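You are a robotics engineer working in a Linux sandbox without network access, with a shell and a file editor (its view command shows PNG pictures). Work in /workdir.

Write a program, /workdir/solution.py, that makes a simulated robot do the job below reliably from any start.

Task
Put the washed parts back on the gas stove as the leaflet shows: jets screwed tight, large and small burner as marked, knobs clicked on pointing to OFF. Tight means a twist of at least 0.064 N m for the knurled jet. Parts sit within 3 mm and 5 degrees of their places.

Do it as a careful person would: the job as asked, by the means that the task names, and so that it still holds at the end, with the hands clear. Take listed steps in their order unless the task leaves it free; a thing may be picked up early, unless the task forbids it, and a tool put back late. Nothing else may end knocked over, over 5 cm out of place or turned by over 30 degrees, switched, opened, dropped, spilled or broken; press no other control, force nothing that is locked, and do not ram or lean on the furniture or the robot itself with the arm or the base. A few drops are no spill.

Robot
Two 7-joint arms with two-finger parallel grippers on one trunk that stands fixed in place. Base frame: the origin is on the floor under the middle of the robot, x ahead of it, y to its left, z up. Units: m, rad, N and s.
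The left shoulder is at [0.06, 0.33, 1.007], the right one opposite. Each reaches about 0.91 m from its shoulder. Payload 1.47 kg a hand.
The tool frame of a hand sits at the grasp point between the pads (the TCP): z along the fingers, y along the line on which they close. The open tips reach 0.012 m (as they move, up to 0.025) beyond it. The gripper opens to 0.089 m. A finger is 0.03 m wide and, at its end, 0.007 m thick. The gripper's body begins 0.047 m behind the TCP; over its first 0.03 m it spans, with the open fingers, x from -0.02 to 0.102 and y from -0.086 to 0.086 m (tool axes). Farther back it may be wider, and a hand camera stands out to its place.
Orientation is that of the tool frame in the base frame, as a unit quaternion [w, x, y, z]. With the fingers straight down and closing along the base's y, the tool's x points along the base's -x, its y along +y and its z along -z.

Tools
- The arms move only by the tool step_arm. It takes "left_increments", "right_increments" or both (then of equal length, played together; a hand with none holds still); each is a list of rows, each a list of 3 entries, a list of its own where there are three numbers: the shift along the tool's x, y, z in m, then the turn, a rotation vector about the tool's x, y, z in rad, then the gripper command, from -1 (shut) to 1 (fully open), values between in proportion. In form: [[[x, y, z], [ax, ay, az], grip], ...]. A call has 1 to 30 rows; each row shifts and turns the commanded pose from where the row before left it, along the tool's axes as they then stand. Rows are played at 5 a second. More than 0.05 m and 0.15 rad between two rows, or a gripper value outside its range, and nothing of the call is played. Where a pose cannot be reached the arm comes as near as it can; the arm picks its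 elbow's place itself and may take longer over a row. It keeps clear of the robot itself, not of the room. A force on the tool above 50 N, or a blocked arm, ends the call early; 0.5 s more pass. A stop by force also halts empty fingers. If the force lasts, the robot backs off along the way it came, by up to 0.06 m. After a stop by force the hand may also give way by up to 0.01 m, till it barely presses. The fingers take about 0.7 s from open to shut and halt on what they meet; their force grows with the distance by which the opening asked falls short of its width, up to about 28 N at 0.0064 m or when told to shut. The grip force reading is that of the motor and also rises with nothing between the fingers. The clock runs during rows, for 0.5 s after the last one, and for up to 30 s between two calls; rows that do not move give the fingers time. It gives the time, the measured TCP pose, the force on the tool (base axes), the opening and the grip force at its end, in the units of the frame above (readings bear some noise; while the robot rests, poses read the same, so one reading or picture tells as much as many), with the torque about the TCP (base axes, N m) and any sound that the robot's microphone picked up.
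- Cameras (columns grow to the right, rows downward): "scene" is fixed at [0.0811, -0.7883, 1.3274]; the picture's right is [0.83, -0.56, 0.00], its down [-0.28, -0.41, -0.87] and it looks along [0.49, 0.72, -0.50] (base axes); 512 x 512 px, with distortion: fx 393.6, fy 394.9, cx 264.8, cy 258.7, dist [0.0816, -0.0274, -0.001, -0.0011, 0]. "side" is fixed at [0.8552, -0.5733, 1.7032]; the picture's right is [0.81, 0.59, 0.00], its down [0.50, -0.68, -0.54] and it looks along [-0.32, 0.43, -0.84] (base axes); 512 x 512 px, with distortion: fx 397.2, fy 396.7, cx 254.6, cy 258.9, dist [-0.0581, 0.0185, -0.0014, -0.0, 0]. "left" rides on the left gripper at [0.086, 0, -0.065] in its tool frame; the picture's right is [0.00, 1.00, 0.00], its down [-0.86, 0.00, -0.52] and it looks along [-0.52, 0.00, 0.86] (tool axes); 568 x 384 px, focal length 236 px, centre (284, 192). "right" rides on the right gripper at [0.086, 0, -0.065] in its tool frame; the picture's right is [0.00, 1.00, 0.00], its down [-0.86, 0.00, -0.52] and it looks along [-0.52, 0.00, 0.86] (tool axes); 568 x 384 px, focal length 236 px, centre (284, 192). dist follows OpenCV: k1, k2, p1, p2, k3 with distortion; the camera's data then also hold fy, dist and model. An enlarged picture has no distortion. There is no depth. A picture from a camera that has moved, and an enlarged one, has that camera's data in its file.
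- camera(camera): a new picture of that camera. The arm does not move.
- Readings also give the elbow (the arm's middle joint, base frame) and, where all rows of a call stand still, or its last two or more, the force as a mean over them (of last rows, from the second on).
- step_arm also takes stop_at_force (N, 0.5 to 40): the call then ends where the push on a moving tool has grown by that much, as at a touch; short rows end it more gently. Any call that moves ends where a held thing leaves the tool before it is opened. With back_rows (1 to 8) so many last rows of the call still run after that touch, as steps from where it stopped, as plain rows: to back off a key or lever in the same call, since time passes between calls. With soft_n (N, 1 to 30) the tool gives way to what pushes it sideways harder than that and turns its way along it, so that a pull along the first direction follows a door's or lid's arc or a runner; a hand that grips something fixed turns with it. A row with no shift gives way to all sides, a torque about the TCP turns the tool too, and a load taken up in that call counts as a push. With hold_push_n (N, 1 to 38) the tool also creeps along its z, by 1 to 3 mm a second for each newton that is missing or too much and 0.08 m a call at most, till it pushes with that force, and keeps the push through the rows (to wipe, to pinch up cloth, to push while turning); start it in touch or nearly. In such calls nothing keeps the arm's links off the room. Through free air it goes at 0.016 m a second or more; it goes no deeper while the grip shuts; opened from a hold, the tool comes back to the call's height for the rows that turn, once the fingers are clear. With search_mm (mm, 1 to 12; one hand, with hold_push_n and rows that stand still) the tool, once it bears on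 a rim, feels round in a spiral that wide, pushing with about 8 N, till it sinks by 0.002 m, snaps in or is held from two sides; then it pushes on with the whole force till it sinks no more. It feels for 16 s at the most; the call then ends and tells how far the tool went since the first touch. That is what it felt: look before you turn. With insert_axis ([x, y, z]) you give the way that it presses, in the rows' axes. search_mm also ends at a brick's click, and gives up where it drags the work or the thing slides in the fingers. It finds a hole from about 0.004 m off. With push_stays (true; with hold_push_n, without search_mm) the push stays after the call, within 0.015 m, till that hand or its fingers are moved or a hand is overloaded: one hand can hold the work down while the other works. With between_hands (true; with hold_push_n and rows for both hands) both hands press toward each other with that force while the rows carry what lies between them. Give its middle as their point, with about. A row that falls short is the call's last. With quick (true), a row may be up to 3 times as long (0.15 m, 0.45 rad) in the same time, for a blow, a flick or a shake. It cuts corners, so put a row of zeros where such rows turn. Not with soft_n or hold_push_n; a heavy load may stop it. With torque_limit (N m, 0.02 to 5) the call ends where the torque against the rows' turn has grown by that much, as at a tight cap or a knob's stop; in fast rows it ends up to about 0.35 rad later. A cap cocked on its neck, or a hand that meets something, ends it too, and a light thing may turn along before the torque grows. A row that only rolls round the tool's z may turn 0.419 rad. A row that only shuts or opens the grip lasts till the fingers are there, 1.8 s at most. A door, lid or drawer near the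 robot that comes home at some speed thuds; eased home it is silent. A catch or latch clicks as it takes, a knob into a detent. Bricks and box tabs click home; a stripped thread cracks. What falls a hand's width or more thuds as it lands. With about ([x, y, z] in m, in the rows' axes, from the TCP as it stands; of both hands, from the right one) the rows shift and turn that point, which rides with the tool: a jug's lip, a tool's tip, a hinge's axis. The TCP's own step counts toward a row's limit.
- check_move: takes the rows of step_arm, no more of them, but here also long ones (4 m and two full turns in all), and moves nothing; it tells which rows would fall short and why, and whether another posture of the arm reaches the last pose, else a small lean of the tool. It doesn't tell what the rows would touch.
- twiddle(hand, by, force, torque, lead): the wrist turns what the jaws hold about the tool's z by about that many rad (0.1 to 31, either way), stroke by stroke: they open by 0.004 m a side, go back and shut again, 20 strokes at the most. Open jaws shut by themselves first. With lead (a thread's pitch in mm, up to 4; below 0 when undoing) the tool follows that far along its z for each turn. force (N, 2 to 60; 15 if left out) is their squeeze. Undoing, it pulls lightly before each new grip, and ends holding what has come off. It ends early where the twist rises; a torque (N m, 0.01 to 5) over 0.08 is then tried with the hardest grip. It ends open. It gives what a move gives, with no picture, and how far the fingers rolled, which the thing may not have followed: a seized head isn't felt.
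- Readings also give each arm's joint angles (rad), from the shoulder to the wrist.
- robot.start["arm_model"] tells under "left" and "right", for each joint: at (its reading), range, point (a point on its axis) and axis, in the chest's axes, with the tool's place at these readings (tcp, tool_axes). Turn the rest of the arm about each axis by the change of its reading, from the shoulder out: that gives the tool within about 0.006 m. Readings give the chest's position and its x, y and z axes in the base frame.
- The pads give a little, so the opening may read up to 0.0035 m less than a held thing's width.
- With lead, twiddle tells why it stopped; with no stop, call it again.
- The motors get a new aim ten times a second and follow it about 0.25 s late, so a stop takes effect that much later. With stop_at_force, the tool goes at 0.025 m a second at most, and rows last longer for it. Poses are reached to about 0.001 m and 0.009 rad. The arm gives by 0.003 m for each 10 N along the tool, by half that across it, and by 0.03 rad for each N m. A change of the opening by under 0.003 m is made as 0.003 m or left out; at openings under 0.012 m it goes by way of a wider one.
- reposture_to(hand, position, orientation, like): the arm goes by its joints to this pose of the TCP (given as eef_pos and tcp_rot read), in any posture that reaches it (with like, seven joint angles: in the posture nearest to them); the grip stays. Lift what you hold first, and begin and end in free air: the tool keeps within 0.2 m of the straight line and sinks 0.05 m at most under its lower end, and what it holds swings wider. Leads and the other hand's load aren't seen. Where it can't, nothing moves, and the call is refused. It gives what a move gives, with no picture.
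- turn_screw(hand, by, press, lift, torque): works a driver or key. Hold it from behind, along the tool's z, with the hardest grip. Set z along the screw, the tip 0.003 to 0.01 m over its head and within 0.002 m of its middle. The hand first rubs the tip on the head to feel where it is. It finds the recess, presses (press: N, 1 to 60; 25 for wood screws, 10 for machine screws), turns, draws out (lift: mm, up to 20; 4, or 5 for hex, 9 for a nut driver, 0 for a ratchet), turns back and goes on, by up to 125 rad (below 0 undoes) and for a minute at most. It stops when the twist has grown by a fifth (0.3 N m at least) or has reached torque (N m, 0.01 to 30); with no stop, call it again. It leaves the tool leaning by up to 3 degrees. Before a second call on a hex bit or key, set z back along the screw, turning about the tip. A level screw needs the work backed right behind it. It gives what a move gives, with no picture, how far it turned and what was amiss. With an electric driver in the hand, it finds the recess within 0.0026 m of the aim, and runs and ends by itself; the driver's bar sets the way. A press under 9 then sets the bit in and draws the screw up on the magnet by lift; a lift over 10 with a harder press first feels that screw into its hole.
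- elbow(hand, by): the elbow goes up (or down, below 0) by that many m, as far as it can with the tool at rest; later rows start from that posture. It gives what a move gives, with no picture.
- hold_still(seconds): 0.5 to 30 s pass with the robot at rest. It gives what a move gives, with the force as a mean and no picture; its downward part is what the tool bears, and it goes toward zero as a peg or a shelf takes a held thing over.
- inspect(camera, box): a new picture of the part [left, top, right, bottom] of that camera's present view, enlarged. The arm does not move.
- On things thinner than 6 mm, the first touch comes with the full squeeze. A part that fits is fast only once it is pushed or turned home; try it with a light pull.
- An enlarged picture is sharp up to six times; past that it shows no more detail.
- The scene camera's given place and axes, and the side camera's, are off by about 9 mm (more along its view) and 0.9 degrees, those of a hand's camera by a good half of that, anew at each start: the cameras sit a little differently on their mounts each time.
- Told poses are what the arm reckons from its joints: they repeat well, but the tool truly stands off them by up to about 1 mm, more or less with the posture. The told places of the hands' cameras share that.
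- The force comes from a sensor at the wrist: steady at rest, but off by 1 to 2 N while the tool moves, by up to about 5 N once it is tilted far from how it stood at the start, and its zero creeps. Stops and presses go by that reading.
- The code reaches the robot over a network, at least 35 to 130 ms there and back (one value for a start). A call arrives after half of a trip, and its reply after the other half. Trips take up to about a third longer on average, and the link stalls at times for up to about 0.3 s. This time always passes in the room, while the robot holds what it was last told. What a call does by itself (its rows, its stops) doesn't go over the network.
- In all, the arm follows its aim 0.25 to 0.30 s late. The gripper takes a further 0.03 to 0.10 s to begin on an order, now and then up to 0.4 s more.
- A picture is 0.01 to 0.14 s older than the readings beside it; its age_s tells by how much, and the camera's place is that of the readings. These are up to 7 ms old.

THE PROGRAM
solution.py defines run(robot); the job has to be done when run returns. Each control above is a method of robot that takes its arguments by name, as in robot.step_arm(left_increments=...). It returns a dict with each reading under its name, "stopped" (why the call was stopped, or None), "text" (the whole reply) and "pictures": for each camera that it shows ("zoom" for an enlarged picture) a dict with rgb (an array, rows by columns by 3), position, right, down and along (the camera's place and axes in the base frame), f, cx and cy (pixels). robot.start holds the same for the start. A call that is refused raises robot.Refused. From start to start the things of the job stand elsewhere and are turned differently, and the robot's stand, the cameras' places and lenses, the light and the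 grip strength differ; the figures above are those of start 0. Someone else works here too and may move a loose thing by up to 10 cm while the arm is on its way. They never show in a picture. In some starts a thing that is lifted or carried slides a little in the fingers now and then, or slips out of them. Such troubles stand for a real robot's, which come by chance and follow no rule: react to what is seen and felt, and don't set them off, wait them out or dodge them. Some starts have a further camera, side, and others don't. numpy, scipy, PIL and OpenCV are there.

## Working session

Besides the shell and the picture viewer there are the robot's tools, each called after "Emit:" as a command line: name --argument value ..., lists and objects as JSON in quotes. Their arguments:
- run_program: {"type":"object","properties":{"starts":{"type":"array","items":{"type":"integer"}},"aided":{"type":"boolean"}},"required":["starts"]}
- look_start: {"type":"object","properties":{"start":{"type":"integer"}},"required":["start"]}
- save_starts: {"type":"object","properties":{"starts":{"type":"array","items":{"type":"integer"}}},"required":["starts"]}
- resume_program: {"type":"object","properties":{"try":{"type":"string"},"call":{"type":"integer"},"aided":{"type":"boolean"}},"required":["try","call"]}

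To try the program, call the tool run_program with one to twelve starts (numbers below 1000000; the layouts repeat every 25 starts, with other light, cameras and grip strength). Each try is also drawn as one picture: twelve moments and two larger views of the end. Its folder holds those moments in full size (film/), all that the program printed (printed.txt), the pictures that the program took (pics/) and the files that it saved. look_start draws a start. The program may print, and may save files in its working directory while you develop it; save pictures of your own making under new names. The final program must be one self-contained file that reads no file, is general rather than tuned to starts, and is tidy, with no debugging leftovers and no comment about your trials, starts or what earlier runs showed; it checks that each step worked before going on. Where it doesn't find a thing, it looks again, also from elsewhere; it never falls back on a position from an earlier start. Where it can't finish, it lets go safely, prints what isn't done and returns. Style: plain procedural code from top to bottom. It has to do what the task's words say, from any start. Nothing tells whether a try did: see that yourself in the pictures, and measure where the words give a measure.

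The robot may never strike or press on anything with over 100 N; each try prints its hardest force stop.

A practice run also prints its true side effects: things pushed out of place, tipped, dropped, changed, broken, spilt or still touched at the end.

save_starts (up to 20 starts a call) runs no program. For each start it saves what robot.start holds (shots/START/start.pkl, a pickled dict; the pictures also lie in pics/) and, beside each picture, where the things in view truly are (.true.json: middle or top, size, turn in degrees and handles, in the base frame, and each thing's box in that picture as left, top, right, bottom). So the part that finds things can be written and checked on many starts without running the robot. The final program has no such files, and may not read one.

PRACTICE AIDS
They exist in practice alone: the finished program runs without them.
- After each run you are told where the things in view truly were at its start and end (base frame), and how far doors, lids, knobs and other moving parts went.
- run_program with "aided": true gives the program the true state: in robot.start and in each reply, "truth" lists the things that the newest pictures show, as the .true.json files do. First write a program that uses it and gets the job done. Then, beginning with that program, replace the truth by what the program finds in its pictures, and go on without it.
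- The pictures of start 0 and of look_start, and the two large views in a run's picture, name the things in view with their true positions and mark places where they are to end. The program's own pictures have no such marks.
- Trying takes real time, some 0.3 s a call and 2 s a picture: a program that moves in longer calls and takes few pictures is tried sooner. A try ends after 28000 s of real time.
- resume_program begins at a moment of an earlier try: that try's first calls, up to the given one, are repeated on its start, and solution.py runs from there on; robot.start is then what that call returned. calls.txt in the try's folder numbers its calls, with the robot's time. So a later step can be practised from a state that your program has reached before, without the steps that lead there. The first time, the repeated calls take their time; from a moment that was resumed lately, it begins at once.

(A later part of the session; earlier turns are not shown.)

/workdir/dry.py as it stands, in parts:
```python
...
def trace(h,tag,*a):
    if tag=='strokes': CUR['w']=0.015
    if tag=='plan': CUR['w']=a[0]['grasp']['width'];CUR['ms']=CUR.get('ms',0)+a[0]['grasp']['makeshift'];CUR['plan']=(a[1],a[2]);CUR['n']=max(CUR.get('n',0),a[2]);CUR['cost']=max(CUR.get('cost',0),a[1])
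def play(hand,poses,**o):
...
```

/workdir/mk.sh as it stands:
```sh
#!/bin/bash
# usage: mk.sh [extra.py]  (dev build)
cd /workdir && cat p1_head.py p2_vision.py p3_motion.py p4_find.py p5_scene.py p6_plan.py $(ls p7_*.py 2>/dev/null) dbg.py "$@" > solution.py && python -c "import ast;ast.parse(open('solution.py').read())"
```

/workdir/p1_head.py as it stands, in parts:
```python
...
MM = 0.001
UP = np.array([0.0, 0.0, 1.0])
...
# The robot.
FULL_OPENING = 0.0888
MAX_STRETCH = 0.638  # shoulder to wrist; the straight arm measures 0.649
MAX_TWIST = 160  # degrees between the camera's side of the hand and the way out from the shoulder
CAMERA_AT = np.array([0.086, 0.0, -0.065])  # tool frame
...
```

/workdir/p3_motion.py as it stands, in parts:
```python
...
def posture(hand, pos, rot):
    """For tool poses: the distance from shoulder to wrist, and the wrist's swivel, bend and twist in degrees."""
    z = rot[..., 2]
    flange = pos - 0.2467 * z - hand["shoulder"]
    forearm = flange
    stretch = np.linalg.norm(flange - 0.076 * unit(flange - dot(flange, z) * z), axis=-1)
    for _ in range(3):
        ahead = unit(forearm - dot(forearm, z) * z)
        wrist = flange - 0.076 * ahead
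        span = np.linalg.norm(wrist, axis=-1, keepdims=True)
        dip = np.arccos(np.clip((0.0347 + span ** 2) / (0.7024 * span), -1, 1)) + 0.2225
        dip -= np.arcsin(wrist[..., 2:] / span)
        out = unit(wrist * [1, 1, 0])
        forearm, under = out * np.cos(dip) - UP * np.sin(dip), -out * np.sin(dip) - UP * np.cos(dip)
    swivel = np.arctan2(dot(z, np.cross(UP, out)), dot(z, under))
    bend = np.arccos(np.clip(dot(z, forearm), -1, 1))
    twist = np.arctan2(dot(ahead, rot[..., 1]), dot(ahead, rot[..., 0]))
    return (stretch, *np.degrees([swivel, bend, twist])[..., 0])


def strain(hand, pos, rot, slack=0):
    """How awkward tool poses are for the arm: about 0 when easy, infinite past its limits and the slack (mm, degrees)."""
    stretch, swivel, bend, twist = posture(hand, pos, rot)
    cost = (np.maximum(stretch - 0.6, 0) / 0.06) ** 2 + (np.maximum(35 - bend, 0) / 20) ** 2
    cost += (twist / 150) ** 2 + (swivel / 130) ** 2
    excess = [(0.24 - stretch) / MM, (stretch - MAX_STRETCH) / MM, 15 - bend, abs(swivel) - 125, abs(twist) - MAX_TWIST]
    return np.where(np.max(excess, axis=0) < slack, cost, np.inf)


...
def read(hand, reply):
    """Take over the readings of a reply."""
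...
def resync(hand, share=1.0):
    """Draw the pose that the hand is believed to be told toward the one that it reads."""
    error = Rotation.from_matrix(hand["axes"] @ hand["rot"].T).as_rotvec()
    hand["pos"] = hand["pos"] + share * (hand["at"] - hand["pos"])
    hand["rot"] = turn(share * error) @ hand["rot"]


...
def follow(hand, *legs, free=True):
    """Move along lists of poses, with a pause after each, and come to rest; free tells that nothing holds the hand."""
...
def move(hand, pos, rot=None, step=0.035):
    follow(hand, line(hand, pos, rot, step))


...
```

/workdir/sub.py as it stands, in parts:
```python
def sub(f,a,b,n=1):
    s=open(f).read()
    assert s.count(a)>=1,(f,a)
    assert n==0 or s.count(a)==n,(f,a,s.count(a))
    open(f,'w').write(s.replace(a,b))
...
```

```bash
cd /workdir && sed -n 655,700p runs/032_start2/log.txt | cut -c1-210; grep -n "ov374" -r runs/032_start2/log.txt; grep -n "^# . mount\|^# . stove" runs/032_start2/log.txt | cut -c1-250; ls runs/032_start2 | grep -v "view_\|ov_"; cat runs/032_start2/printed.txt | tail
```

```text
  1010.0 r n15 at [ 0.5796 -0.1558  0.8675] h0 t0 err [-0.2 -0.5 -0. ] F [0.6 0.  0.3] T [ 0.    0.09 -0.04] w 10.1 q [ -5  23  26 107 -12  53  27] e-0.04 est 0.484 [  0  52 -18]   
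  1010.8 r n1 at [ 0.5796 -0.1556  0.8663] h0 t-0 err [-0.2 -0.3  0.8] F [ 0.7 -0.1  0.6] T [ 0.01  0.12 -0.03] w 10.1 q [ -4  23  26 107 -12  53  27] e-0.04 est 0.484 [  0  52 -18] {'stop_at_force': 6}  
  1012.2 r n4 at [ 0.5803 -0.1549  0.8662] h0 t0 err [0.5 0.4 0.7] F [0.7 0.  0.4] T [ 0.01  0.11 -0.03] w 10.1 q [ -4  23  26 107 -12  53  27] e-0.04 est 0.484 [  0  52 -18]   
# r !mate stem[[ 0.6239 -0.1552  0.8081] l0.0 y0 s0.80] [-0.1331  0.0288 -0.    ] ov374
  1014.9 r n9 at [ 0.6248 -0.1559  0.8776] h0 t0 err [ 0.1 -0.1  0.1] F [ 0.6 -0.2  0.3] T [ 0.02  0.1  -0.03] w 10.1 q [ -3  30  24  94 -14  59  26] e-0.04 est 0.528 [  0  58 -17]   
# r locate knob[[ 0.6252 -0.1558  0.8391] l3.6 y1 s0.64] knob[[ 0.6247 -0.1558  0.8371] l0.2 y1 s0.62]
# r !hold knob[[ 0.6247 -0.1558  0.8371] l0.2 y1 s0.62] moved [ 0.6591  0.5166 -0.8854] [ 0.1785 -0.1997 -0.5412] ov375
  1016.9 r n4 at [ 0.6241 -0.1555  0.8776] h0 t0 err [ 0.1 -0.4  0.1] F [ 0.7 -0.1  0.4] T [ 0.01  0.1  -0.04] w 10.1 q [ -3  30  24  94 -14  59  26] e-0.04 est 0.527 [  0  58 -17]   
  1019.7 r n11 at [ 0.6243 -0.1546  0.8667] h0 t-0 err [0.4 0.2 0.2] F [ 0.8 -0.3  0.6] T [ 0.05  0.12 -0.03] w 10.1 q [ -2  31  24  95 -14  57  26] e-0.04 est 0.526 [  0  56 -17] {'stop_at_force': 5}  
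  1021.1 r n4 at [ 0.6241 -0.1546  0.8654] h0 t0 err [0.2 0.2 0.9] F [ 0.9 -0.2  0.4] T [ 0.02  0.13 -0.03] w 10.1 q [ -2  31  24  95 -14  57  26] e-0.04 est 0.525 [  0  56 -17]   
  1022.5 r n4 at [ 0.6242 -0.1549  0.8635] h0 t-0 err [ 0.3 -0.1  1. ] F [ 0.7 -0.2  0.6] T [ 0.04  0.11 -0.03] w 10.1 q [ -2  31  24  95 -14  57  26] e-0.04 est 0.525 [  0  56 -17]   
  1023.9 r n4 at [ 0.6242 -0.1549  0.8635] h0 t-0 err [ 0.3 -0.1  3. ] F [-0.9 -0.7  3.9] T [-0.02  0.18 -0.03] w 10.1 q [ -2  31  24  95 -14  57  26] e-0.04 est 0.525 [  0  56 -17]   
  1025.2 r n4 at [ 0.6242 -0.1549  0.8634] h0 t-0 err [ 0.6 -0.   4.9] F [-2.4 -1.3  7.2] T [-0.06  0.26 -0.04] w 10.1 q [ -2  31  24  95 -14  57  26] e-0.04 est 0.525 [  0  56 -17]   
  1026.6 r n4 at [ 0.6241 -0.155   0.8634] h0 t0 err [1.2 0.1 6.9] F [-2.6 -0.8  9.6] T [-0.04  0.29 -0.04] w 10.1 q [ -2  31  24  95 -14  57  26] e-0.04 est 0.524 [  0  56 -17]   
  1028.0 r n4 at [ 0.624  -0.155   0.8633] h0 t0 err [1.7 0.2 8.8] F [-2.5 -1.5 12.2] T [-0.09  0.28 -0.04] w 10.1 q [ -2  31  24  95 -15  57  26] e-0.04 est 0.524 [  0  55 -17]   
  1029.4 r n4 at [ 0.6238 -0.1551  0.8632] h0 t0 err [ 2.2  0.3 10.7] F [-1.5 -1.2 14.2] T [-0.07  0.22 -0.03] w 10.1 q [ -2  31  24  96 -15  56  26] e-0.04 est 0.523 [  0  55 -17]   
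  1030.8 r n4 at [ 0.6237 -0.1551  0.8632] h0 t0 err [ 2.6  0.5 12.7] F [-2.7 -1.8 17.3] T [-0.09  0.31 -0.03] w 10.1 q [ -2  31  23  96 -15  56  26] e-0.04 est 0.523 [  0  55 -17]   
  1032.2 r n4 at [ 0.6237 -0.155   0.8631] h0 t0 err [ 3.3  0.9 14.6] F [-4.1 -2.4 20.3] T [-0.11  0.37 -0.05] w 10.1 q [ -2  31  23  96 -15  56  26] e-0.04 est 0.523 [  0  55 -17]   
  1033.6 r n4 at [ 0.6235 -0.1548  0.8628] h0 t1 err [ 4.   1.5 16.3] F [-3.3 -2.2 22.5] T [-0.09  0.34 -0.05] w 10.1 q [ -2  30  23  96 -15  56  26] e-0.04 est 0.521 [  0  55 -17]   
  1035.0 r n4 at [ 0.6233 -0.1547  0.8626] h0 t1 err [ 4.7  2.  18.1] F [-3.2 -1.6 24.9] T [-0.08  0.33 -0.04] w 10.1 q [ -2  30  24  96 -15  55  26] e-0.04 est 0.520 [  0  54 -17]   
  1037.8 r n11 at [ 0.6228 -0.1553  0.8661] h0 t0 err [-0.1 -0.4  0.2] F [0.6 0.1 0.4] T [-0.01  0.09 -0.04] w 10.1 q [ -2  30  23  95 -14  57  26] e-0.04 est 0.524 [  0  56 -17]   
# r pressed [-4.  -1.3 24.3] [-0.751   0.5319 10.9767] 0.2
# r !down knob[[ 0.6227 -0.1552  0.8256] l0.2 y1 s-1.00] [-1.251  -0.0681 14.4767] False
  1040.0 r n8 at [ 0.623  -0.1549  0.8877] h0 t0 err [0.1 0.  0.8] F [ 0.7 -0.1  0.3] T [ 0.01  0.1  -0.04] w 10.1 q [ -2  29  24  94 -13  60  25] e-0.04 est 0.529 [  0  59 -17]   
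  1042.2 r n8 at [ 0.624  -0.1554  0.8774] h-0 t0 err [ 0.  -0.3  0.7] F [ 0.7 -0.1  0.5] T [ 0.02  0.1  -0.03] w 10.1 q [ -2  30  23  95 -14  58  26] e-0.04 est 0.526 [ -1  57 -18]   
# r locate knob[[ 0.6249 -0.1554  0.8392] l2.9 y0 s0.65] knob[[ 0.6245 -0.1554  0.8376] l0.2 y0 s0.64]
# r !hold knob[[ 0.6245 -0.1554  0.8376] l0.2 y0 s0.64] moved [ 0.4188 -0.0547 -0.7026] [-0.1194 -0.1129  0.0195] ov376
  1044.2 r n4 at [ 0.6232 -0.1548  0.8773] h-0 t0 err [-0.2  0.1  0.6] F [0.6 0.1 0.5] T [-0.01  0.09 -0.03] w 10.1 q [ -2  30  23  95 -14  58  26] e-0.04 est 0.525 [ -1  57 -18]   
  1047.2 r n12 at [ 0.6235 -0.1546  0.8664] h-0 t0 err [-0.1  0.6  1.1] F [0.7 0.  0.5] T [ 0.    0.1  -0.03] w 10.1 q [ -2  30  23  95 -14  57  27] e-0.04 est 0.523 [ -1  56 -18] {'stop_at_force': 5}  
  1048.6 r n4 at [ 0.6233 -0.1547  0.8646] h-0 t0 err [-0.3  0.5  1.3] F [0.7 0.1 0.5] T [-0.01  0.1  -0.03] w 10.1 q [ -2  30  23  96 -14  57  27] e-0.04 est 0.523 [ -1  55 -18]   
  1050.0 r n4 at [ 0.6235 -0.1546  0.8642] h-0 t0 err [-0.1  0.5  2.9] F [ 0.  -0.2  3.4] T [-0.03  0.13 -0.03] w 10.1 q [ -2  30  23  95 -14  57  27] e-0.04 est 0.523 [ -1  55 -18]   
  1051.4 r n4 at [ 0.6235 -0.1546  0.8642] h-0 t0 err [0.1 0.6 4.9] F [-0.9  0.   6.7] T [-0.01  0.19 -0.03] w 10.1 q [ -2  30  23  96 -14  56  27] e-0.04 est 0.523 [  0  55 -18]   
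  1052.8 r n4 at [ 0.6235 -0.1546  0.8642] h-0 t0 err [0.4 0.6 6.9] F [-2.4 -0.6  9.8] T [-0.03  0.27 -0.02] w 10.1 q [ -2  31  23  96 -14  56  27] e-0.04 est 0.523 [  0  55 -18]   
  1054.2 r n4 at [ 0.6235 -0.1546  0.8642] h-0 t1 err [1.  0.7 8.9] F [-2.5 -1.4 12.5] T [-0.06  0.28 -0.02] w 10.1 q [ -1  30  23  96 -14  56  27] e-0.04 est 0.523 [ -1  55 -18]   
  1055.6 r n4 at [ 0.6234 -0.1546  0.8642] h-0 t1 err [ 1.5  1.  10.9] F [-2.6 -1.  14.9] T [-0.05  0.32 -0.04] w 10.1 q [ -2  30  23  96 -14  56  27] e-0.04 est 0.522 [ -1  55 -18]   
  1057.0 r n4 at [ 0.6235 -0.1546  0.8642] h-0 t1 err [ 2.3  1.2 12.9] F [-4.  -1.4 18. ] T [-0.08  0.39 -0.02] w 10.1 q [ -2  30  23  96 -14  56  27] e-0.04 est 0.522 [ -1  55 -18]   
  1058.4 r n4 at [ 0.6233 -0.1546  0.8642] h-0 t1 err [ 3.   1.5 14.9] F [-2.9 -1.3 20. ] T [-0.06  0.36 -0.02] w 10.1 q [ -2  30  23  96 -14  56  27] e-0.04 est 0.520 [ -1  54 -18]   
  1059.8 r n4 at [ 0.6233 -0.1547  0.8642] h-0 t1 err [ 3.8  1.6 16.9] F [-2.6 -0.6 22.3] T [-0.03  0.38 -0.03] w 10.1 q [ -2  30  23  96 -14  55  27] e-0.04 est 0.520 [ -1  54 -18]   
  1061.2 r n4 at [ 0.6235 -0.1546  0.8639] h-0 t1 err [ 4.6  1.8 18.6] F [-1.8 -1.1 24.3] T [-0.06  0.37 -0.02] w 10.1 q [ -2  30  23  97 -14  55  27] e-0.04 est 0.519 [ -1  54 -18]   
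  1062.6 r n4 at [ 0.6236 -0.1547  0.8638] h-0 t1 err [ 5.2  2.  20.5] F [-1.5 -0.3 25.5] T [-0.04  0.33 -0.04] w 10.1 q [ -2  30  23  97 -14  55  27] e-0.04 est 0.519 [ -1  54 -18]   
  1065.4 r n11 at [ 0.6242 -0.1548  0.8677] h-0 t0 err [0.5 0.5 1.5] F [0.8 0.  0.4] T [-0.01  0.11 -0.04] w 10.1 q [ -1  30  23  95 -14  57  26] e-0.04 est 0.524 [ -1  56 -18]   
# r pressed [-2.2 -0.3 25. ] [ 0.1852  0.4067 12.8822] 0.1
# r !down knob[[ 0.6247 -0.1549  0.8279] l0.4 y0 s-1.00] [ 0.7852  0.3067 16.7822] False
  1067.6 r n8 at [ 0.624  -0.1546  0.8885] h-0 t0 err [0.3 0.7 1.3] F [ 0.8 -0.1  0.4] T [ 0.    0.12 -0.04] w 10.1 q [ -1  29  23  94 -13  60  26] e-0.04 est 0.529 [ -1  59 -18]   
  1069.8 r n8 at [ 0.6253 -0.1555  0.8768] h-0 t0 err [ 0.3 -0.2  0.9] F [ 0.8 -0.1  0.5] T [ 0.01  0.13 -0.03] w 10.1 q [ -2  30  23  94 -13  58  26] e-0.04 est 0.527 [  0  57 -18]   
# r locate knob[[ 0.6258 -0.1553  0.8379] l2.1 y1 s0.65] knob[[ 0.6253 -0.1553  0.8365] l0.4 y1 s0.64]
658:# r !mate stem[[ 0.6239 -0.1552  0.8081] l0.0 y0 s0.80] [-0.1331  0.0288 -0.    ] ov374
4:# r stove 0 [ 0.7533 -0.113   0.808 ] 0.6205 0.5445 [0.8213 0.6215]
16:# r mount [-3.7005 -0.522   4.0489] [ 0.3273  0.0171 -0.4061] [ 0.6236 -0.0635  0.8156  0.6238 -0.1553  0.8159] [0.04 0.04 0.16 0.26 0.19 0.14 0.18 0.13 0.13 0.   0.03 0.09 0.   0.03]
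32:# l mount [-6.5015 -3.5452 -1.9429] [0.5227 0.5995 0.5332] [ 0.6238 -0.0628  0.8163  0.6243 -0.1551  0.8166] [0.14 0.01 0.1  0.09 0.37 0.49 0.16 0.45 0.28 0.13 0.08 0.1  0.1  0.1 ]
calls.txt
film
film.png
log.txt
pics
printed.txt
solution.py
Trying again: dropped on purpose
  DONE dish 335.3
dropped small base [0.794 0.321 0.85 ]
Trying again: dropped on purpose
  DONE small base 563.0
dropped knob [ 0.545 -0.208  0.85 ]
Trying again: dropped on purpose
Trying again: the knob is not where it was
Trying again: the knob does not go down into its place
  FAILED knob 1194.2
```

```bash
cd /workdir && python - <<'E'
import cv2,numpy as np
ims=[cv2.imread('runs/032_start2/ov_%03d.jpg'%k) for k in (373,374,375,376,379,380)]
ims=[cv2.resize(i,(640,432)) for i in ims]
cv2.imwrite('pics/knobjam.png',np.vstack([np.hstack(ims[:3]),np.hstack(ims[3:])]))
E
```

```text
(no output)
```

View /workdir/pics/knobjam.png

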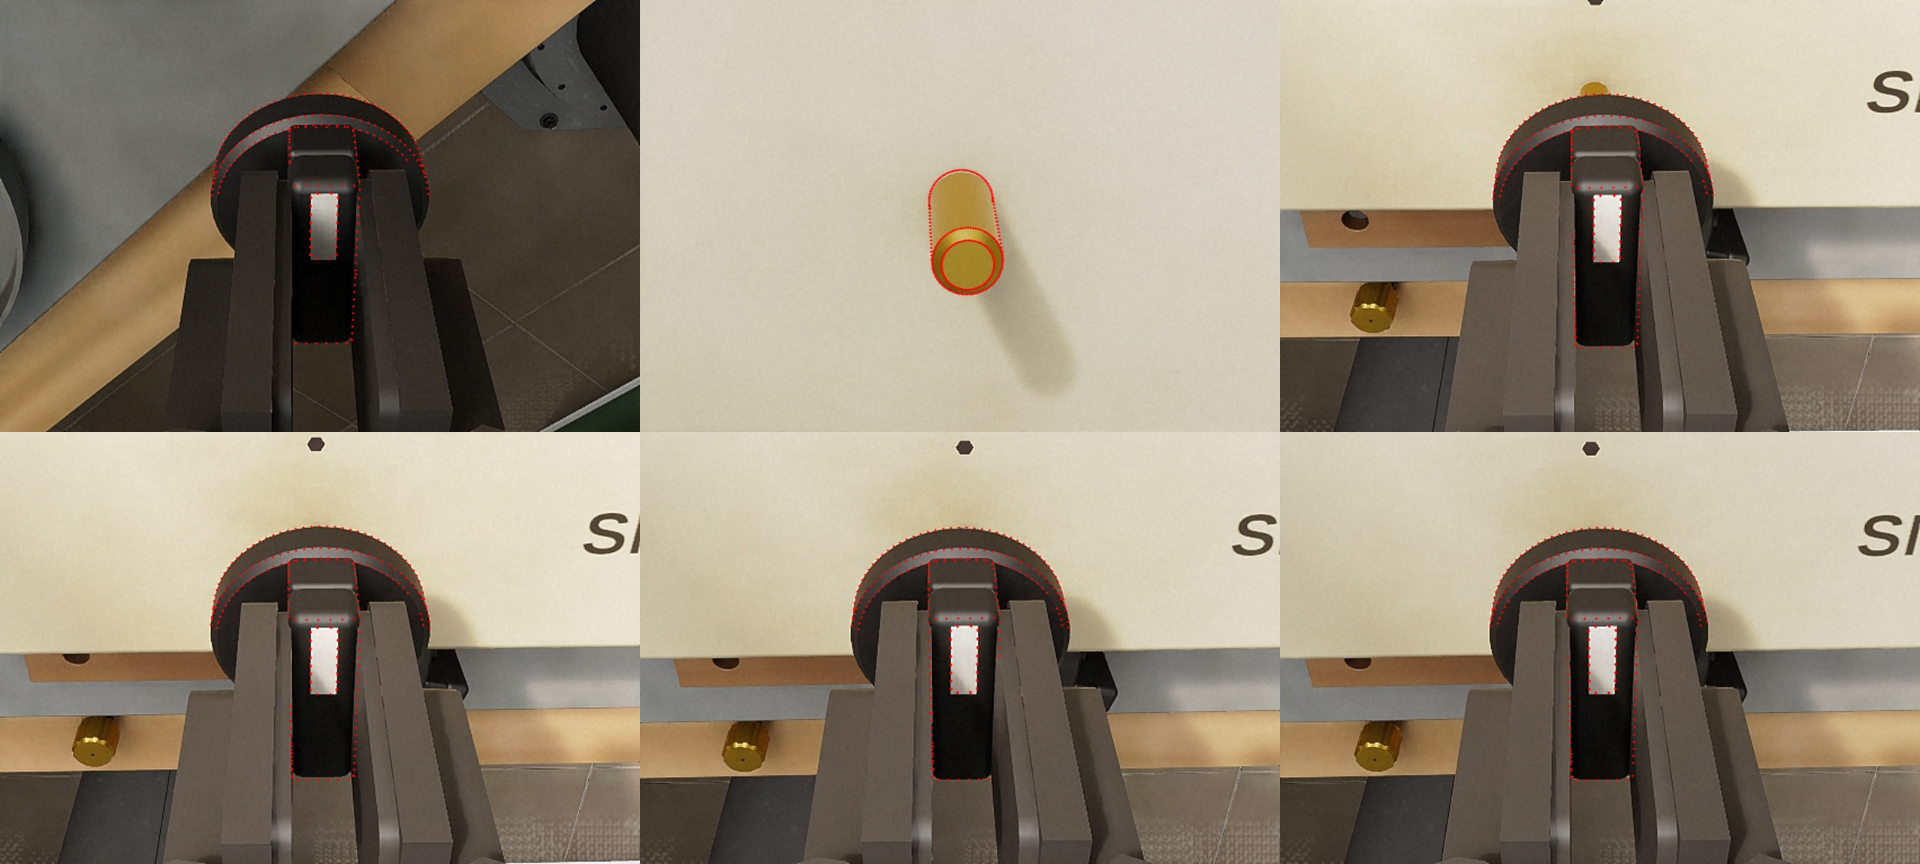

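```bash
cd /workdir && cat > kp.py <<'E'
import re,glob,sys,numpy as np
num=lambda s:np.array(s.split(),float)
for f in sorted(sum([glob.glob(p+'/log.txt') for p in sys.argv[1:]],[])):
    L=open(f).read().split('\n')
    for i,l in enumerate(L):
        if ' pressed ' in l:
            j=i-1;rows=[]
            while not L[j].startswith('#'):
                m=re.search(r'at \[([^\]]*)\].*err \[([^\]]*)\] F \[([^\]]*)\]',L[j])
                if m: rows.append((num(m[1]),num(m[2]),num(m[3]),'snap' in L[j]))
                j-=1
            rows=rows[::-1]
            d=re.search(r'\[([^\]]*)\] (True|False)',L[i+1] if '!down' in L[i+1] else L[i+2])
            last=re.search(r'at \[([^\]]*)\]',L[i+1]) 
            at=num(last[1]) if last else rows[-1][0]
            goal=at-num(d[1])/1e3
            F0=rows[0][2]
            print(f.split('/')[1],l[2],' '.join('%.0f:%.0f%s'%((r[0][2]-goal[2])*1e3,r[2][2]-F0[2],'*' if r[3] else '') for r in rows[2:-1]),'| xy',np.round((rows[2][0]-goal)[:2]*1e3,1),np.round((rows[-1][0]-goal)[:2]*1e3,1))
E
python kp.py 'runs/02[689]*' 'runs/03*'
```

```text
026_start18 l 13:0 12:2 11:4 11:8 11:10 2:-1 1:0 0:3 0:5 0:8 0:12 0:14 0:17 -1:18* | xy [0.4 0.6] [-0.5  0.4]
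026_start18 r 14:0 12:0 12:4 12:7 11:10 11:14 11:16 11:19 -1:0* | xy [ 0.3 -0.3] [-0.8  0.4]
026_start19 r 13:0 11:2 11:5 11:8 11:11 11:14 1:1 0:3 0:6 0:9 0:12 0:15 -1:17* | xy [ 0.8 -0.1] [-0.7 -0.1]
026_start19 l 13:0 11:0 11:3 11:6 11:8 11:10 11:12 11:15 -1:1* | xy [0.4 0. ] [-0.7  0.5]
026_start21 r 13:0 11:-0 10:1 9:3 4:-0 3:-0 1:1 -1:-0 -2:2 -2:4 -2:7 -2:10 -2:13 -3:15 -4:17* | xy [-0.3 -0.3] [ 2.  -0.2]
026_start21 r 13:0 11:1 11:4 11:7 11:9 11:12 10:14 -1:0 -1:3 -1:6 -1:9 -1:12 -1:15 -2:16* | xy [ 0.3 -0.7] [-1.1  0.1]
026_start22 r 12:0 10:2 10:4 10:7 10:9 10:12 -0:-0 -1:4 -1:5 -1:8 -1:10 -1:12 -1:16 -2:16* | xy [-0.1  0. ] [-0.6  0. ]
026_start22 l 13:0 11:1 11:4 6:-1 4:-0 3:-0 1:0 -0:3 -1:6 -1:9 -1:12 -1:12 -1:14 -2:16* | xy [0.2 0.1] [-0.8  0.1]
026_start23 r 13:-0 13:3 9:-0 7:-0 5:-0 3:-0 1:1 1:3 1:6 1:8 1:11 1:13 1:16 -0:17* | xy [ 0.6 -0.3] [-0.5  0.1]
026_start23 r 13:0 12:1 12:4 11:6 11:9 11:12 11:15 11:15 11:18 0:5 -0:8 -0:10 -0:13 -1:15* | xy [ 0.1 -0.1] [-1.2 -0.3]
026_start24 r 12:-0 11:-0 8:0 6:0 4:0 3:0 0:-0 -0:2 -0:5 -0:8 -0:10 -0:12 -1:14 -1:16 -2:18* | xy [-0.5  0.2] [-0.6 -0.4]
026_start24 r 13:0 11:0 11:3 11:6 5:0 3:0 0:0 -0:3 -0:5 -0:8 -0:11 -0:14 -1:16 -1:16 -1:19* | xy [ 0.5 -0.2] [-0.3  0.2]
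026_start40 l 12:-0 11:1 11:4 11:6 11:9 3:-0 1:-0 -0:2 -0:5 -0:8 -0:11 -0:13 -0:16 -1:19* | xy [-0.1  0.3] [-0.5  0.1]
026_start40 l 13:0 11:0 11:3 8:1 5:0 3:0 2:0 -0:1 -0:3 -0:6 -0:8 -0:11 -0:13 -0:15 -1:17* | xy [ 0.1 -0.1] [0.7 0.5]
028_start28 r 13:-0 11:0 11:3 7:-1 5:-1 3:-0 1:-0 0:2 0:5 0:7 0:10 0:12 0:14 0:17 -1:19* | xy [ 0.2 -0.4] [-0.4  0. ]
028_start28 r 12:0 10:0 8:0 6:0 5:0 3:0 1:-0 0:3 0:5 0:8 0:11 -0:14 -0:16 -1:18* | xy [-0.3  0.1] [-0.7  0.3]
028_start30 l 13:-0 11:0 11:3 7:0 5:-0 4:-0 2:-0 -0:0 -0:3 -0:5 -0:8 -0:10 -1:13 -1:15 -2:16* | xy [-0.2  0.5] [ 1.3 -0.3]
028_start30 r 13:0 11:0 11:3 11:7 11:8 8:2 1:0 -0:2 -0:4 -0:7 -0:10 -0:12 -1:15 -1:17* | xy [ 0.2 -0.8] [-0.7  0.3]
028_start31 r 14:-0 12:-0 12:3 12:6 12:9 12:12 12:15 0:0 0:4 -0:8 -0:10 -0:12 -0:14 -1:17* | xy [0.3 0.5] [-0.6 -0.3]
028_start31 l 13:0 11:0 11:3 11:5 11:8 11:11 11:11 11:14 11:16 -1:2* | xy [-0.3 -0.6] [-1.4  0. ]
028_start32 l 13:0 11:0 9:-0 8:0 6:0 4:0 3:3 -0:1 -0:3 -1:5 -1:8 -1:11 -1:13 -1:15 -1:15 -1:18 -2:20* | xy [0.3 0.3] [-0.5  0.5]
028_start32 r 14:0 12:0 11:3 11:5 11:7 11:10 11:13 11:16 11:18 11:20 11:22 -2:6* | xy [-0.5 -0. ] [-1.2 -0.2]
028_start34 r 13:-0 12:0 11:4 11:7 11:9 11:12 11:14 0:8 0:4 0:7 -0:10 -0:13 -0:14 -0:17 -1:20* | xy [0.1 0.1] [-1.2 -0. ]
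028_start34 r 14:0 12:0 9:0 7:-0 6:0 4:0 2:0 1:3 1:6 1:8 1:12 1:14 1:17 -0:18* | xy [-0.5 -0.1] [-0.7  0. ]
028_start45 r 13:-0 11:-0 11:2 6:-1 4:-0 2:-1 0:-0 -0:2 -0:5 -0:7 -0:10 -0:12 -0:15 -1:17* | xy [-0.6  0.3] [-0.4  0. ]
028_start45 r 13:0 11:-0 9:0 7:0 5:0 3:-0 1:1 1:4 1:6 1:9 1:12 1:15 -0:16* | xy [0.  0.3] [0.1 0.1]
029_start35 l 12:0 10:0 9:-0 6:-0 5:0 3:1 3:3 2:5 1:7 1:9 1:11 1:13 0:14* | xy [-0.6  0.3] [ 0.6 -0.1]
029_start35 r 11:0 11:3 11:6 11:9 11:11 2:-0 0:1 0:5 -0:6 -0:9 -0:12 -0:15 -0:18 -1:19* | xy [0.2 0.1] [-0.3  0.3]
029_start36 r 13:0 11:-0 9:-0 7:-0 5:-0 3:0 1:1 1:4 1:7 1:10 1:13 1:15 -0:16* | xy [-0.  -0.1] [0.1 0.2]
029_start36 l 14:0 12:0 11:3 11:5 11:8 11:10 11:12 -0:1 -0:4 -0:7 -0:9 -0:12 -0:14 -1:17 -2:18* | xy [-0.4 -0.5] [-0.9 -0. ]
029_start37 r 13:-0 11:0 9:0 7:0 5:0 3:0 1:-0 1:3 1:6 0:9 0:12 0:14 -1:16* | xy [-0.3  0.1] [0.2 0.3]
029_start37 r 13:0 12:2 12:6 12:7 12:10 12:14 12:17 0:1 -0:5 -0:9 -1:8* | xy [ 0.9 -0. ] [-1.1  0.1]
029_start39 l 14:0 12:0 10:0 8:0 6:0 4:0 2:0 1:3 1:6 1:9 1:12 1:14 0:16 -0:19* | xy [-0.6  0. ] [-1.   0.2]
029_start39 l 13:0 12:2 12:4 12:7 12:9 11:12 11:13 1:2 0:5 0:8 0:10 -0:13 -1:14* | xy [-0.3 -0.8] [-0.9 -0.3]
029_start49 r 13:0 11:0 11:3 11:6 11:8 11:10 11:12 -0:1 -0:5 -1:6 -1:8 -1:10 -1:12 -1:15 -2:17* | xy [0.3 0.4] [-0.7  0. ]
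029_start49 r 13:0 12:2 12:4 7:-0 6:0 3:0 1:0 1:3 1:6 1:8 1:11 1:14 1:16 -0:17* | xy [ 0.6 -0.6] [-0.3  0.2]
030_start38 r 14:0 12:-0 10:0 7:-0 6:0 4:0 2:0 0:3 0:6 0:8 0:11 0:13 0:15 -0:16 -1:18* | xy [-0.1 -0.2] [-0.4  0. ]
030_start38 r 13:-0 11:-0 8:-0 6:0 4:0 2:0 0:-0 0:2 0:5 0:8 0:11 -0:13 -0:16 -1:17* | xy [-0.2 -0.1] [-0.8 -0. ]
032_start1 l 13:0 11:0 9:0 7:0 5:0 3:-0 1:0 1:3 1:6 1:8 0:11 0:13 0:16 -1:16* | xy [-0.2 -0.1] [-0.5  0.2]
032_start12 l 13:0 11:2 11:4 11:7 5:-1 2:-0 0:-0 -0:2 -0:6 -0:8 -0:12 -0:15 -1:16* | xy [ 0.4 -0.4] [-0.6 -0.1]
032_start14 r 13:0 11:0 11:4 11:9 11:13 2:-1 1:0 -0:3 -0:6 -0:10 -1:12 -1:16 -2:20* | xy [ 0.4 -0.2] [-0.7 -0.2]
032_start2 r 14:0 12:0 12:4 12:7 12:9 12:12 12:14 12:17 11:20 11:22 11:24 | xy [0.  0.6] [-1.3 -0.1]
032_start2 r 14:0 13:3 13:6 13:9 13:12 13:14 13:18 13:20 13:22 13:24 13:25 | xy [-0.1  0.4] [0.8 0.3]
032_start2 r 12:2 12:6 12:8 12:12 12:14 12:17 12:20 12:22 12:24 12:27 | xy [0.3 0.4] [0.4 0.4]
032_start2 r 13:0 12:2 12:6 12:8 12:10 12:14 12:16 12:18 12:21 12:23 12:26 | xy [-0. -1.] [ 0.2 -0.7]
032_start2 r 13:0 12:3 12:6 12:8 12:12 12:15 12:17 12:19 12:22 12:25 | xy [-0.3  0.4] [0.2 0.1]
032_start2 r 13:1 13:4 13:6 13:9 13:12 13:14 13:17 13:19 13:22 13:24 | xy [ 0.5 -0.2] [ 0.2 -0.8]
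032_start6 l 13:0 11:0 11:3 11:7 11:9 11:12 11:14 -0:1 -0:3 -0:7 -0:10 -1:12 -1:15 -2:17* | xy [ 0.4 -0.3] [-0.8  0.3]
```

```bash
cd /workdir && cat drop.py; grep -ln "search_mm" *.py bak030/*
```

```text
_CAP = 99
MAX_TRIES = 3
_TODO = set()
_put = put
def put(scene, hand, target):
    p = hand["holds"]; k = family(p["kind"])
    if k not in _TODO:
        return _put(scene, hand, target)
    _TODO.remove(k)
    o = middle(p["origin"]); rng = np.random.default_rng(int(o[0] * 1e6))
    if k in ("dish", "support"):
        s = in_stove_frame(scene, o)
        spot = placed(scene["stove"], (s[0] * 0.7, np.sign(s[1]) * rng.uniform(0.215, 0.245), 0.02))
        rot = hand["rot"]
        pos = hand["pos"] + spot - carried(hand)["pos"]
    else:
        tilt = 88 if k == "knob" else tilt_of(hand["rot"]) - lean(carried(hand)["rot"]) * 0 + 55
        pos = np.r_[o[:2], 0.85]
        if k == "knob": pos[0] = min(pos[0], scene["stove"]["pos"][0] - 0.205)
        rots = [tool_rot(outward(hand, pos) + h, min(tilt, 88)) for h in rng.permutation(np.arange(-60, 61, 20))]
        rot = min(rots, key=lambda r: max(float(strain(hand, pos, r)), 1.5))
    travel(scene, hand, pos, rot)
    set_jaws(hand, min(hand["opening"] + 0.016, FULL_OPENING))
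    trace(hand, "DROPPED", p["kind"], hand["at"])
    print("dropped", p["kind"], np.round(hand["at"], 3))
    hand["holds"] = None
    raise Trouble("dropped on purpose")
_assemble = assemble
def assemble(scene, jobs):
    rng = np.random.default_rng(int(scene["stove"]["pos"][0] * 1e7))
    side = int(rng.integers(2))
    big = ["dish", "support"][int(rng.integers(2))]
    _TODO.update([big, "base", "knob"])
    for kind, fixed in jobs[side::2]:
        if family(kind) in ("dish", "base", "knob", big):
            try:
                _assemble(scene, [(kind, fixed)])
                print("  DONE", kind, scene["busy"]["reply"]["time_s"])
            except Trouble as t:
                print("  FAILED", kind, scene["busy"]["reply"]["time_s"])
    raise SystemExit
_run = run
def run(robot):
    try: _run(robot)
    except SystemExit: pass
```

```bash
cd /workdir && cat sub.py && python - <<'E'
from sub import *
sub('p3_motion.py','''    excess = [(0.24 - stretch) / MM, (stretch - MAX_STRETCH) / MM, 15 - bend, abs(swivel) - 125, abs(twist) - MAX_TWIST]
''','''    flange = pos - HAND_LENGTH * rot[..., 2]
    across_trunk = np.minimum(0.13 - flange[..., 0], -hand["side"] * flange[..., 1])
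    excess = [(0.24 - stretch) / MM, (stretch - MAX_STRETCH) / MM, across_trunk / MM,
              15 - bend, abs(swivel) - 125, abs(twist) - MAX_TWIST]
''')
sub('p3_motion.py','flange = pos - 0.2467 * z - hand["shoulder"]','flange = pos - HAND_LENGTH * z - hand["shoulder"]')
sub('p1_head.py','FULL_OPENING = 0.0888\n','FULL_OPENING = 0.0888\nHAND_LENGTH = 0.2467  # flange to TCP\n')
E
cat > knobtest.py <<'E'

_CAP = 99
def read_labels(scene, hand): return ["large", "small"]
def _wiggle(hand, goal):
    idle = hand["force"]
    for _ in range(8):
        push = hand["force"] - idle
        if hand["at"][2] - goal[2] < 0.008 or push[2] > 10: break
        a = np.linspace(0, 2 * np.pi, 9)
        ring = np.c_[np.cos(a), np.sin(a), 0 * a] * 1.3 * MM if push[2] > 1.5 else []
        p = hand["pos"]
        follow(hand, [(p + s, hand["rot"]) for s in ring] + [(p - UP * 2 * MM, hand["rot"])], free=False)
def _search(hand, goal):
    play(hand, [(hand["pos"], hand["rot"])] * 2, hold_push_n=8, search_mm=3)
    trace(hand, "TEXT", hand["reply"]["text"].replace("\n", " | ")[-700:])
    resync(hand)
    play(hand, [(hand["pos"], hand["rot"])] * 3)
_press_on = press_on
_N = []
def press_on(hand, goal):
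    _N.append(1)
    rng = np.random.default_rng(int(goal[0] * 1e7))
    start, rot = hand["at"], hand["rot"]
    if len(_N) == 1:
        for size, fn in ((1.0, _search), (1.0, _wiggle), (2.5, _search), (1.6, _wiggle), (1.6, _search)):
            a = rng.uniform(0, 2 * np.pi); off = np.array([np.cos(a), np.sin(a), 0]) * size * MM
            move(hand, start + off + hand["pos"] - hand["at"], rot)
            t0 = hand["reply"]["time_s"]
            fn(hand, goal)
            print(fn.__name__, np.round(off[:2] / MM, 1), "->", np.round((hand["at"] - goal) / MM, 1), hand["force"], round(hand["reply"]["time_s"] - t0, 1))
            move(hand, hand["pos"] + UP * (start[2] + 0.012 - hand["at"][2]), step=0.005)
            resync(hand)
            move(hand, start, rot, step=0.005)
        move(hand, start + hand["pos"] - hand["at"], rot)
    idle = hand["force"]
    _search(hand, goal)
    print("final search ->", np.round((hand["at"] - goal) / MM, 1), hand["force"] - idle)
    ok = _press_on(hand, goal)
    print("pressed", ok, np.round((hand["at"] - goal) / MM, 1))
    return ok
_assemble = assemble
def assemble(scene, jobs):
    side = int(scene["stove"]["pos"][0] * 1e7) % 2
    try:
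        _assemble(scene, [jobs[-1 - side]])
        print("  DONE", scene["busy"]["reply"]["time_s"])
    except Trouble as t:
        print("  FAILED", scene["busy"]["reply"]["time_s"])
    raise SystemExit
_run = run
def run(robot):
    try: _run(robot)
    except SystemExit: pass
E
./mk.sh && grep -n RIGHTING p*.py | cut -c1-120; (OMP_NUM_THREADS=1 timeout 300 python dry.py 0 0 2 | tail -5); (OMP_NUM_THREADS=1 timeout 200 python dry3.py 0 3 base | tail -5); ./mk.sh knobtest.py
```

```text
def sub(f,a,b,n=1):
    s=open(f).read()
    assert s.count(a)>=1,(f,a)
    assert n==0 or s.count(a)==n,(f,a,s.count(a))
    open(f,'w').write(s.replace(a,b))
def func(f,name,new):
    import re
    s=open(f).read()
    m=re.search(r'^def %s\(.*?(?=^\S|\Z)'%name,s.replace('\ndef %s('%name,'\ndef %s('%name),re.S|re.M)
    i=m.start();j=re.compile(r'\n\n\n(?=\S)|\n*\Z').search(s,i).start()
    open(f,'w').write(s[:i]+new.strip('\n')+s[j:])
p1_head.py:96:BASE_FOOT, BASE_RIGHTING = 18 * MM, 20  # a burner base's foot radius, and a lean from which it drops back
p6_plan.py:119:    rim, spin = placed(stop, (0, -BASE_FOOT, 0)), turn(stop["rot"][:, 0] * np.radians(BASE_RIGHTING))
0 ok large base 2 3.3 5s  ['large base r trial>approach>visit>travel p[ 0.727 -0.489  0.893] h152 t-23 s0.517 sw13 b27 tw174']
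1 ok large base 2 3.1 1s  
2 ok large base 2 3.3 13s  
```

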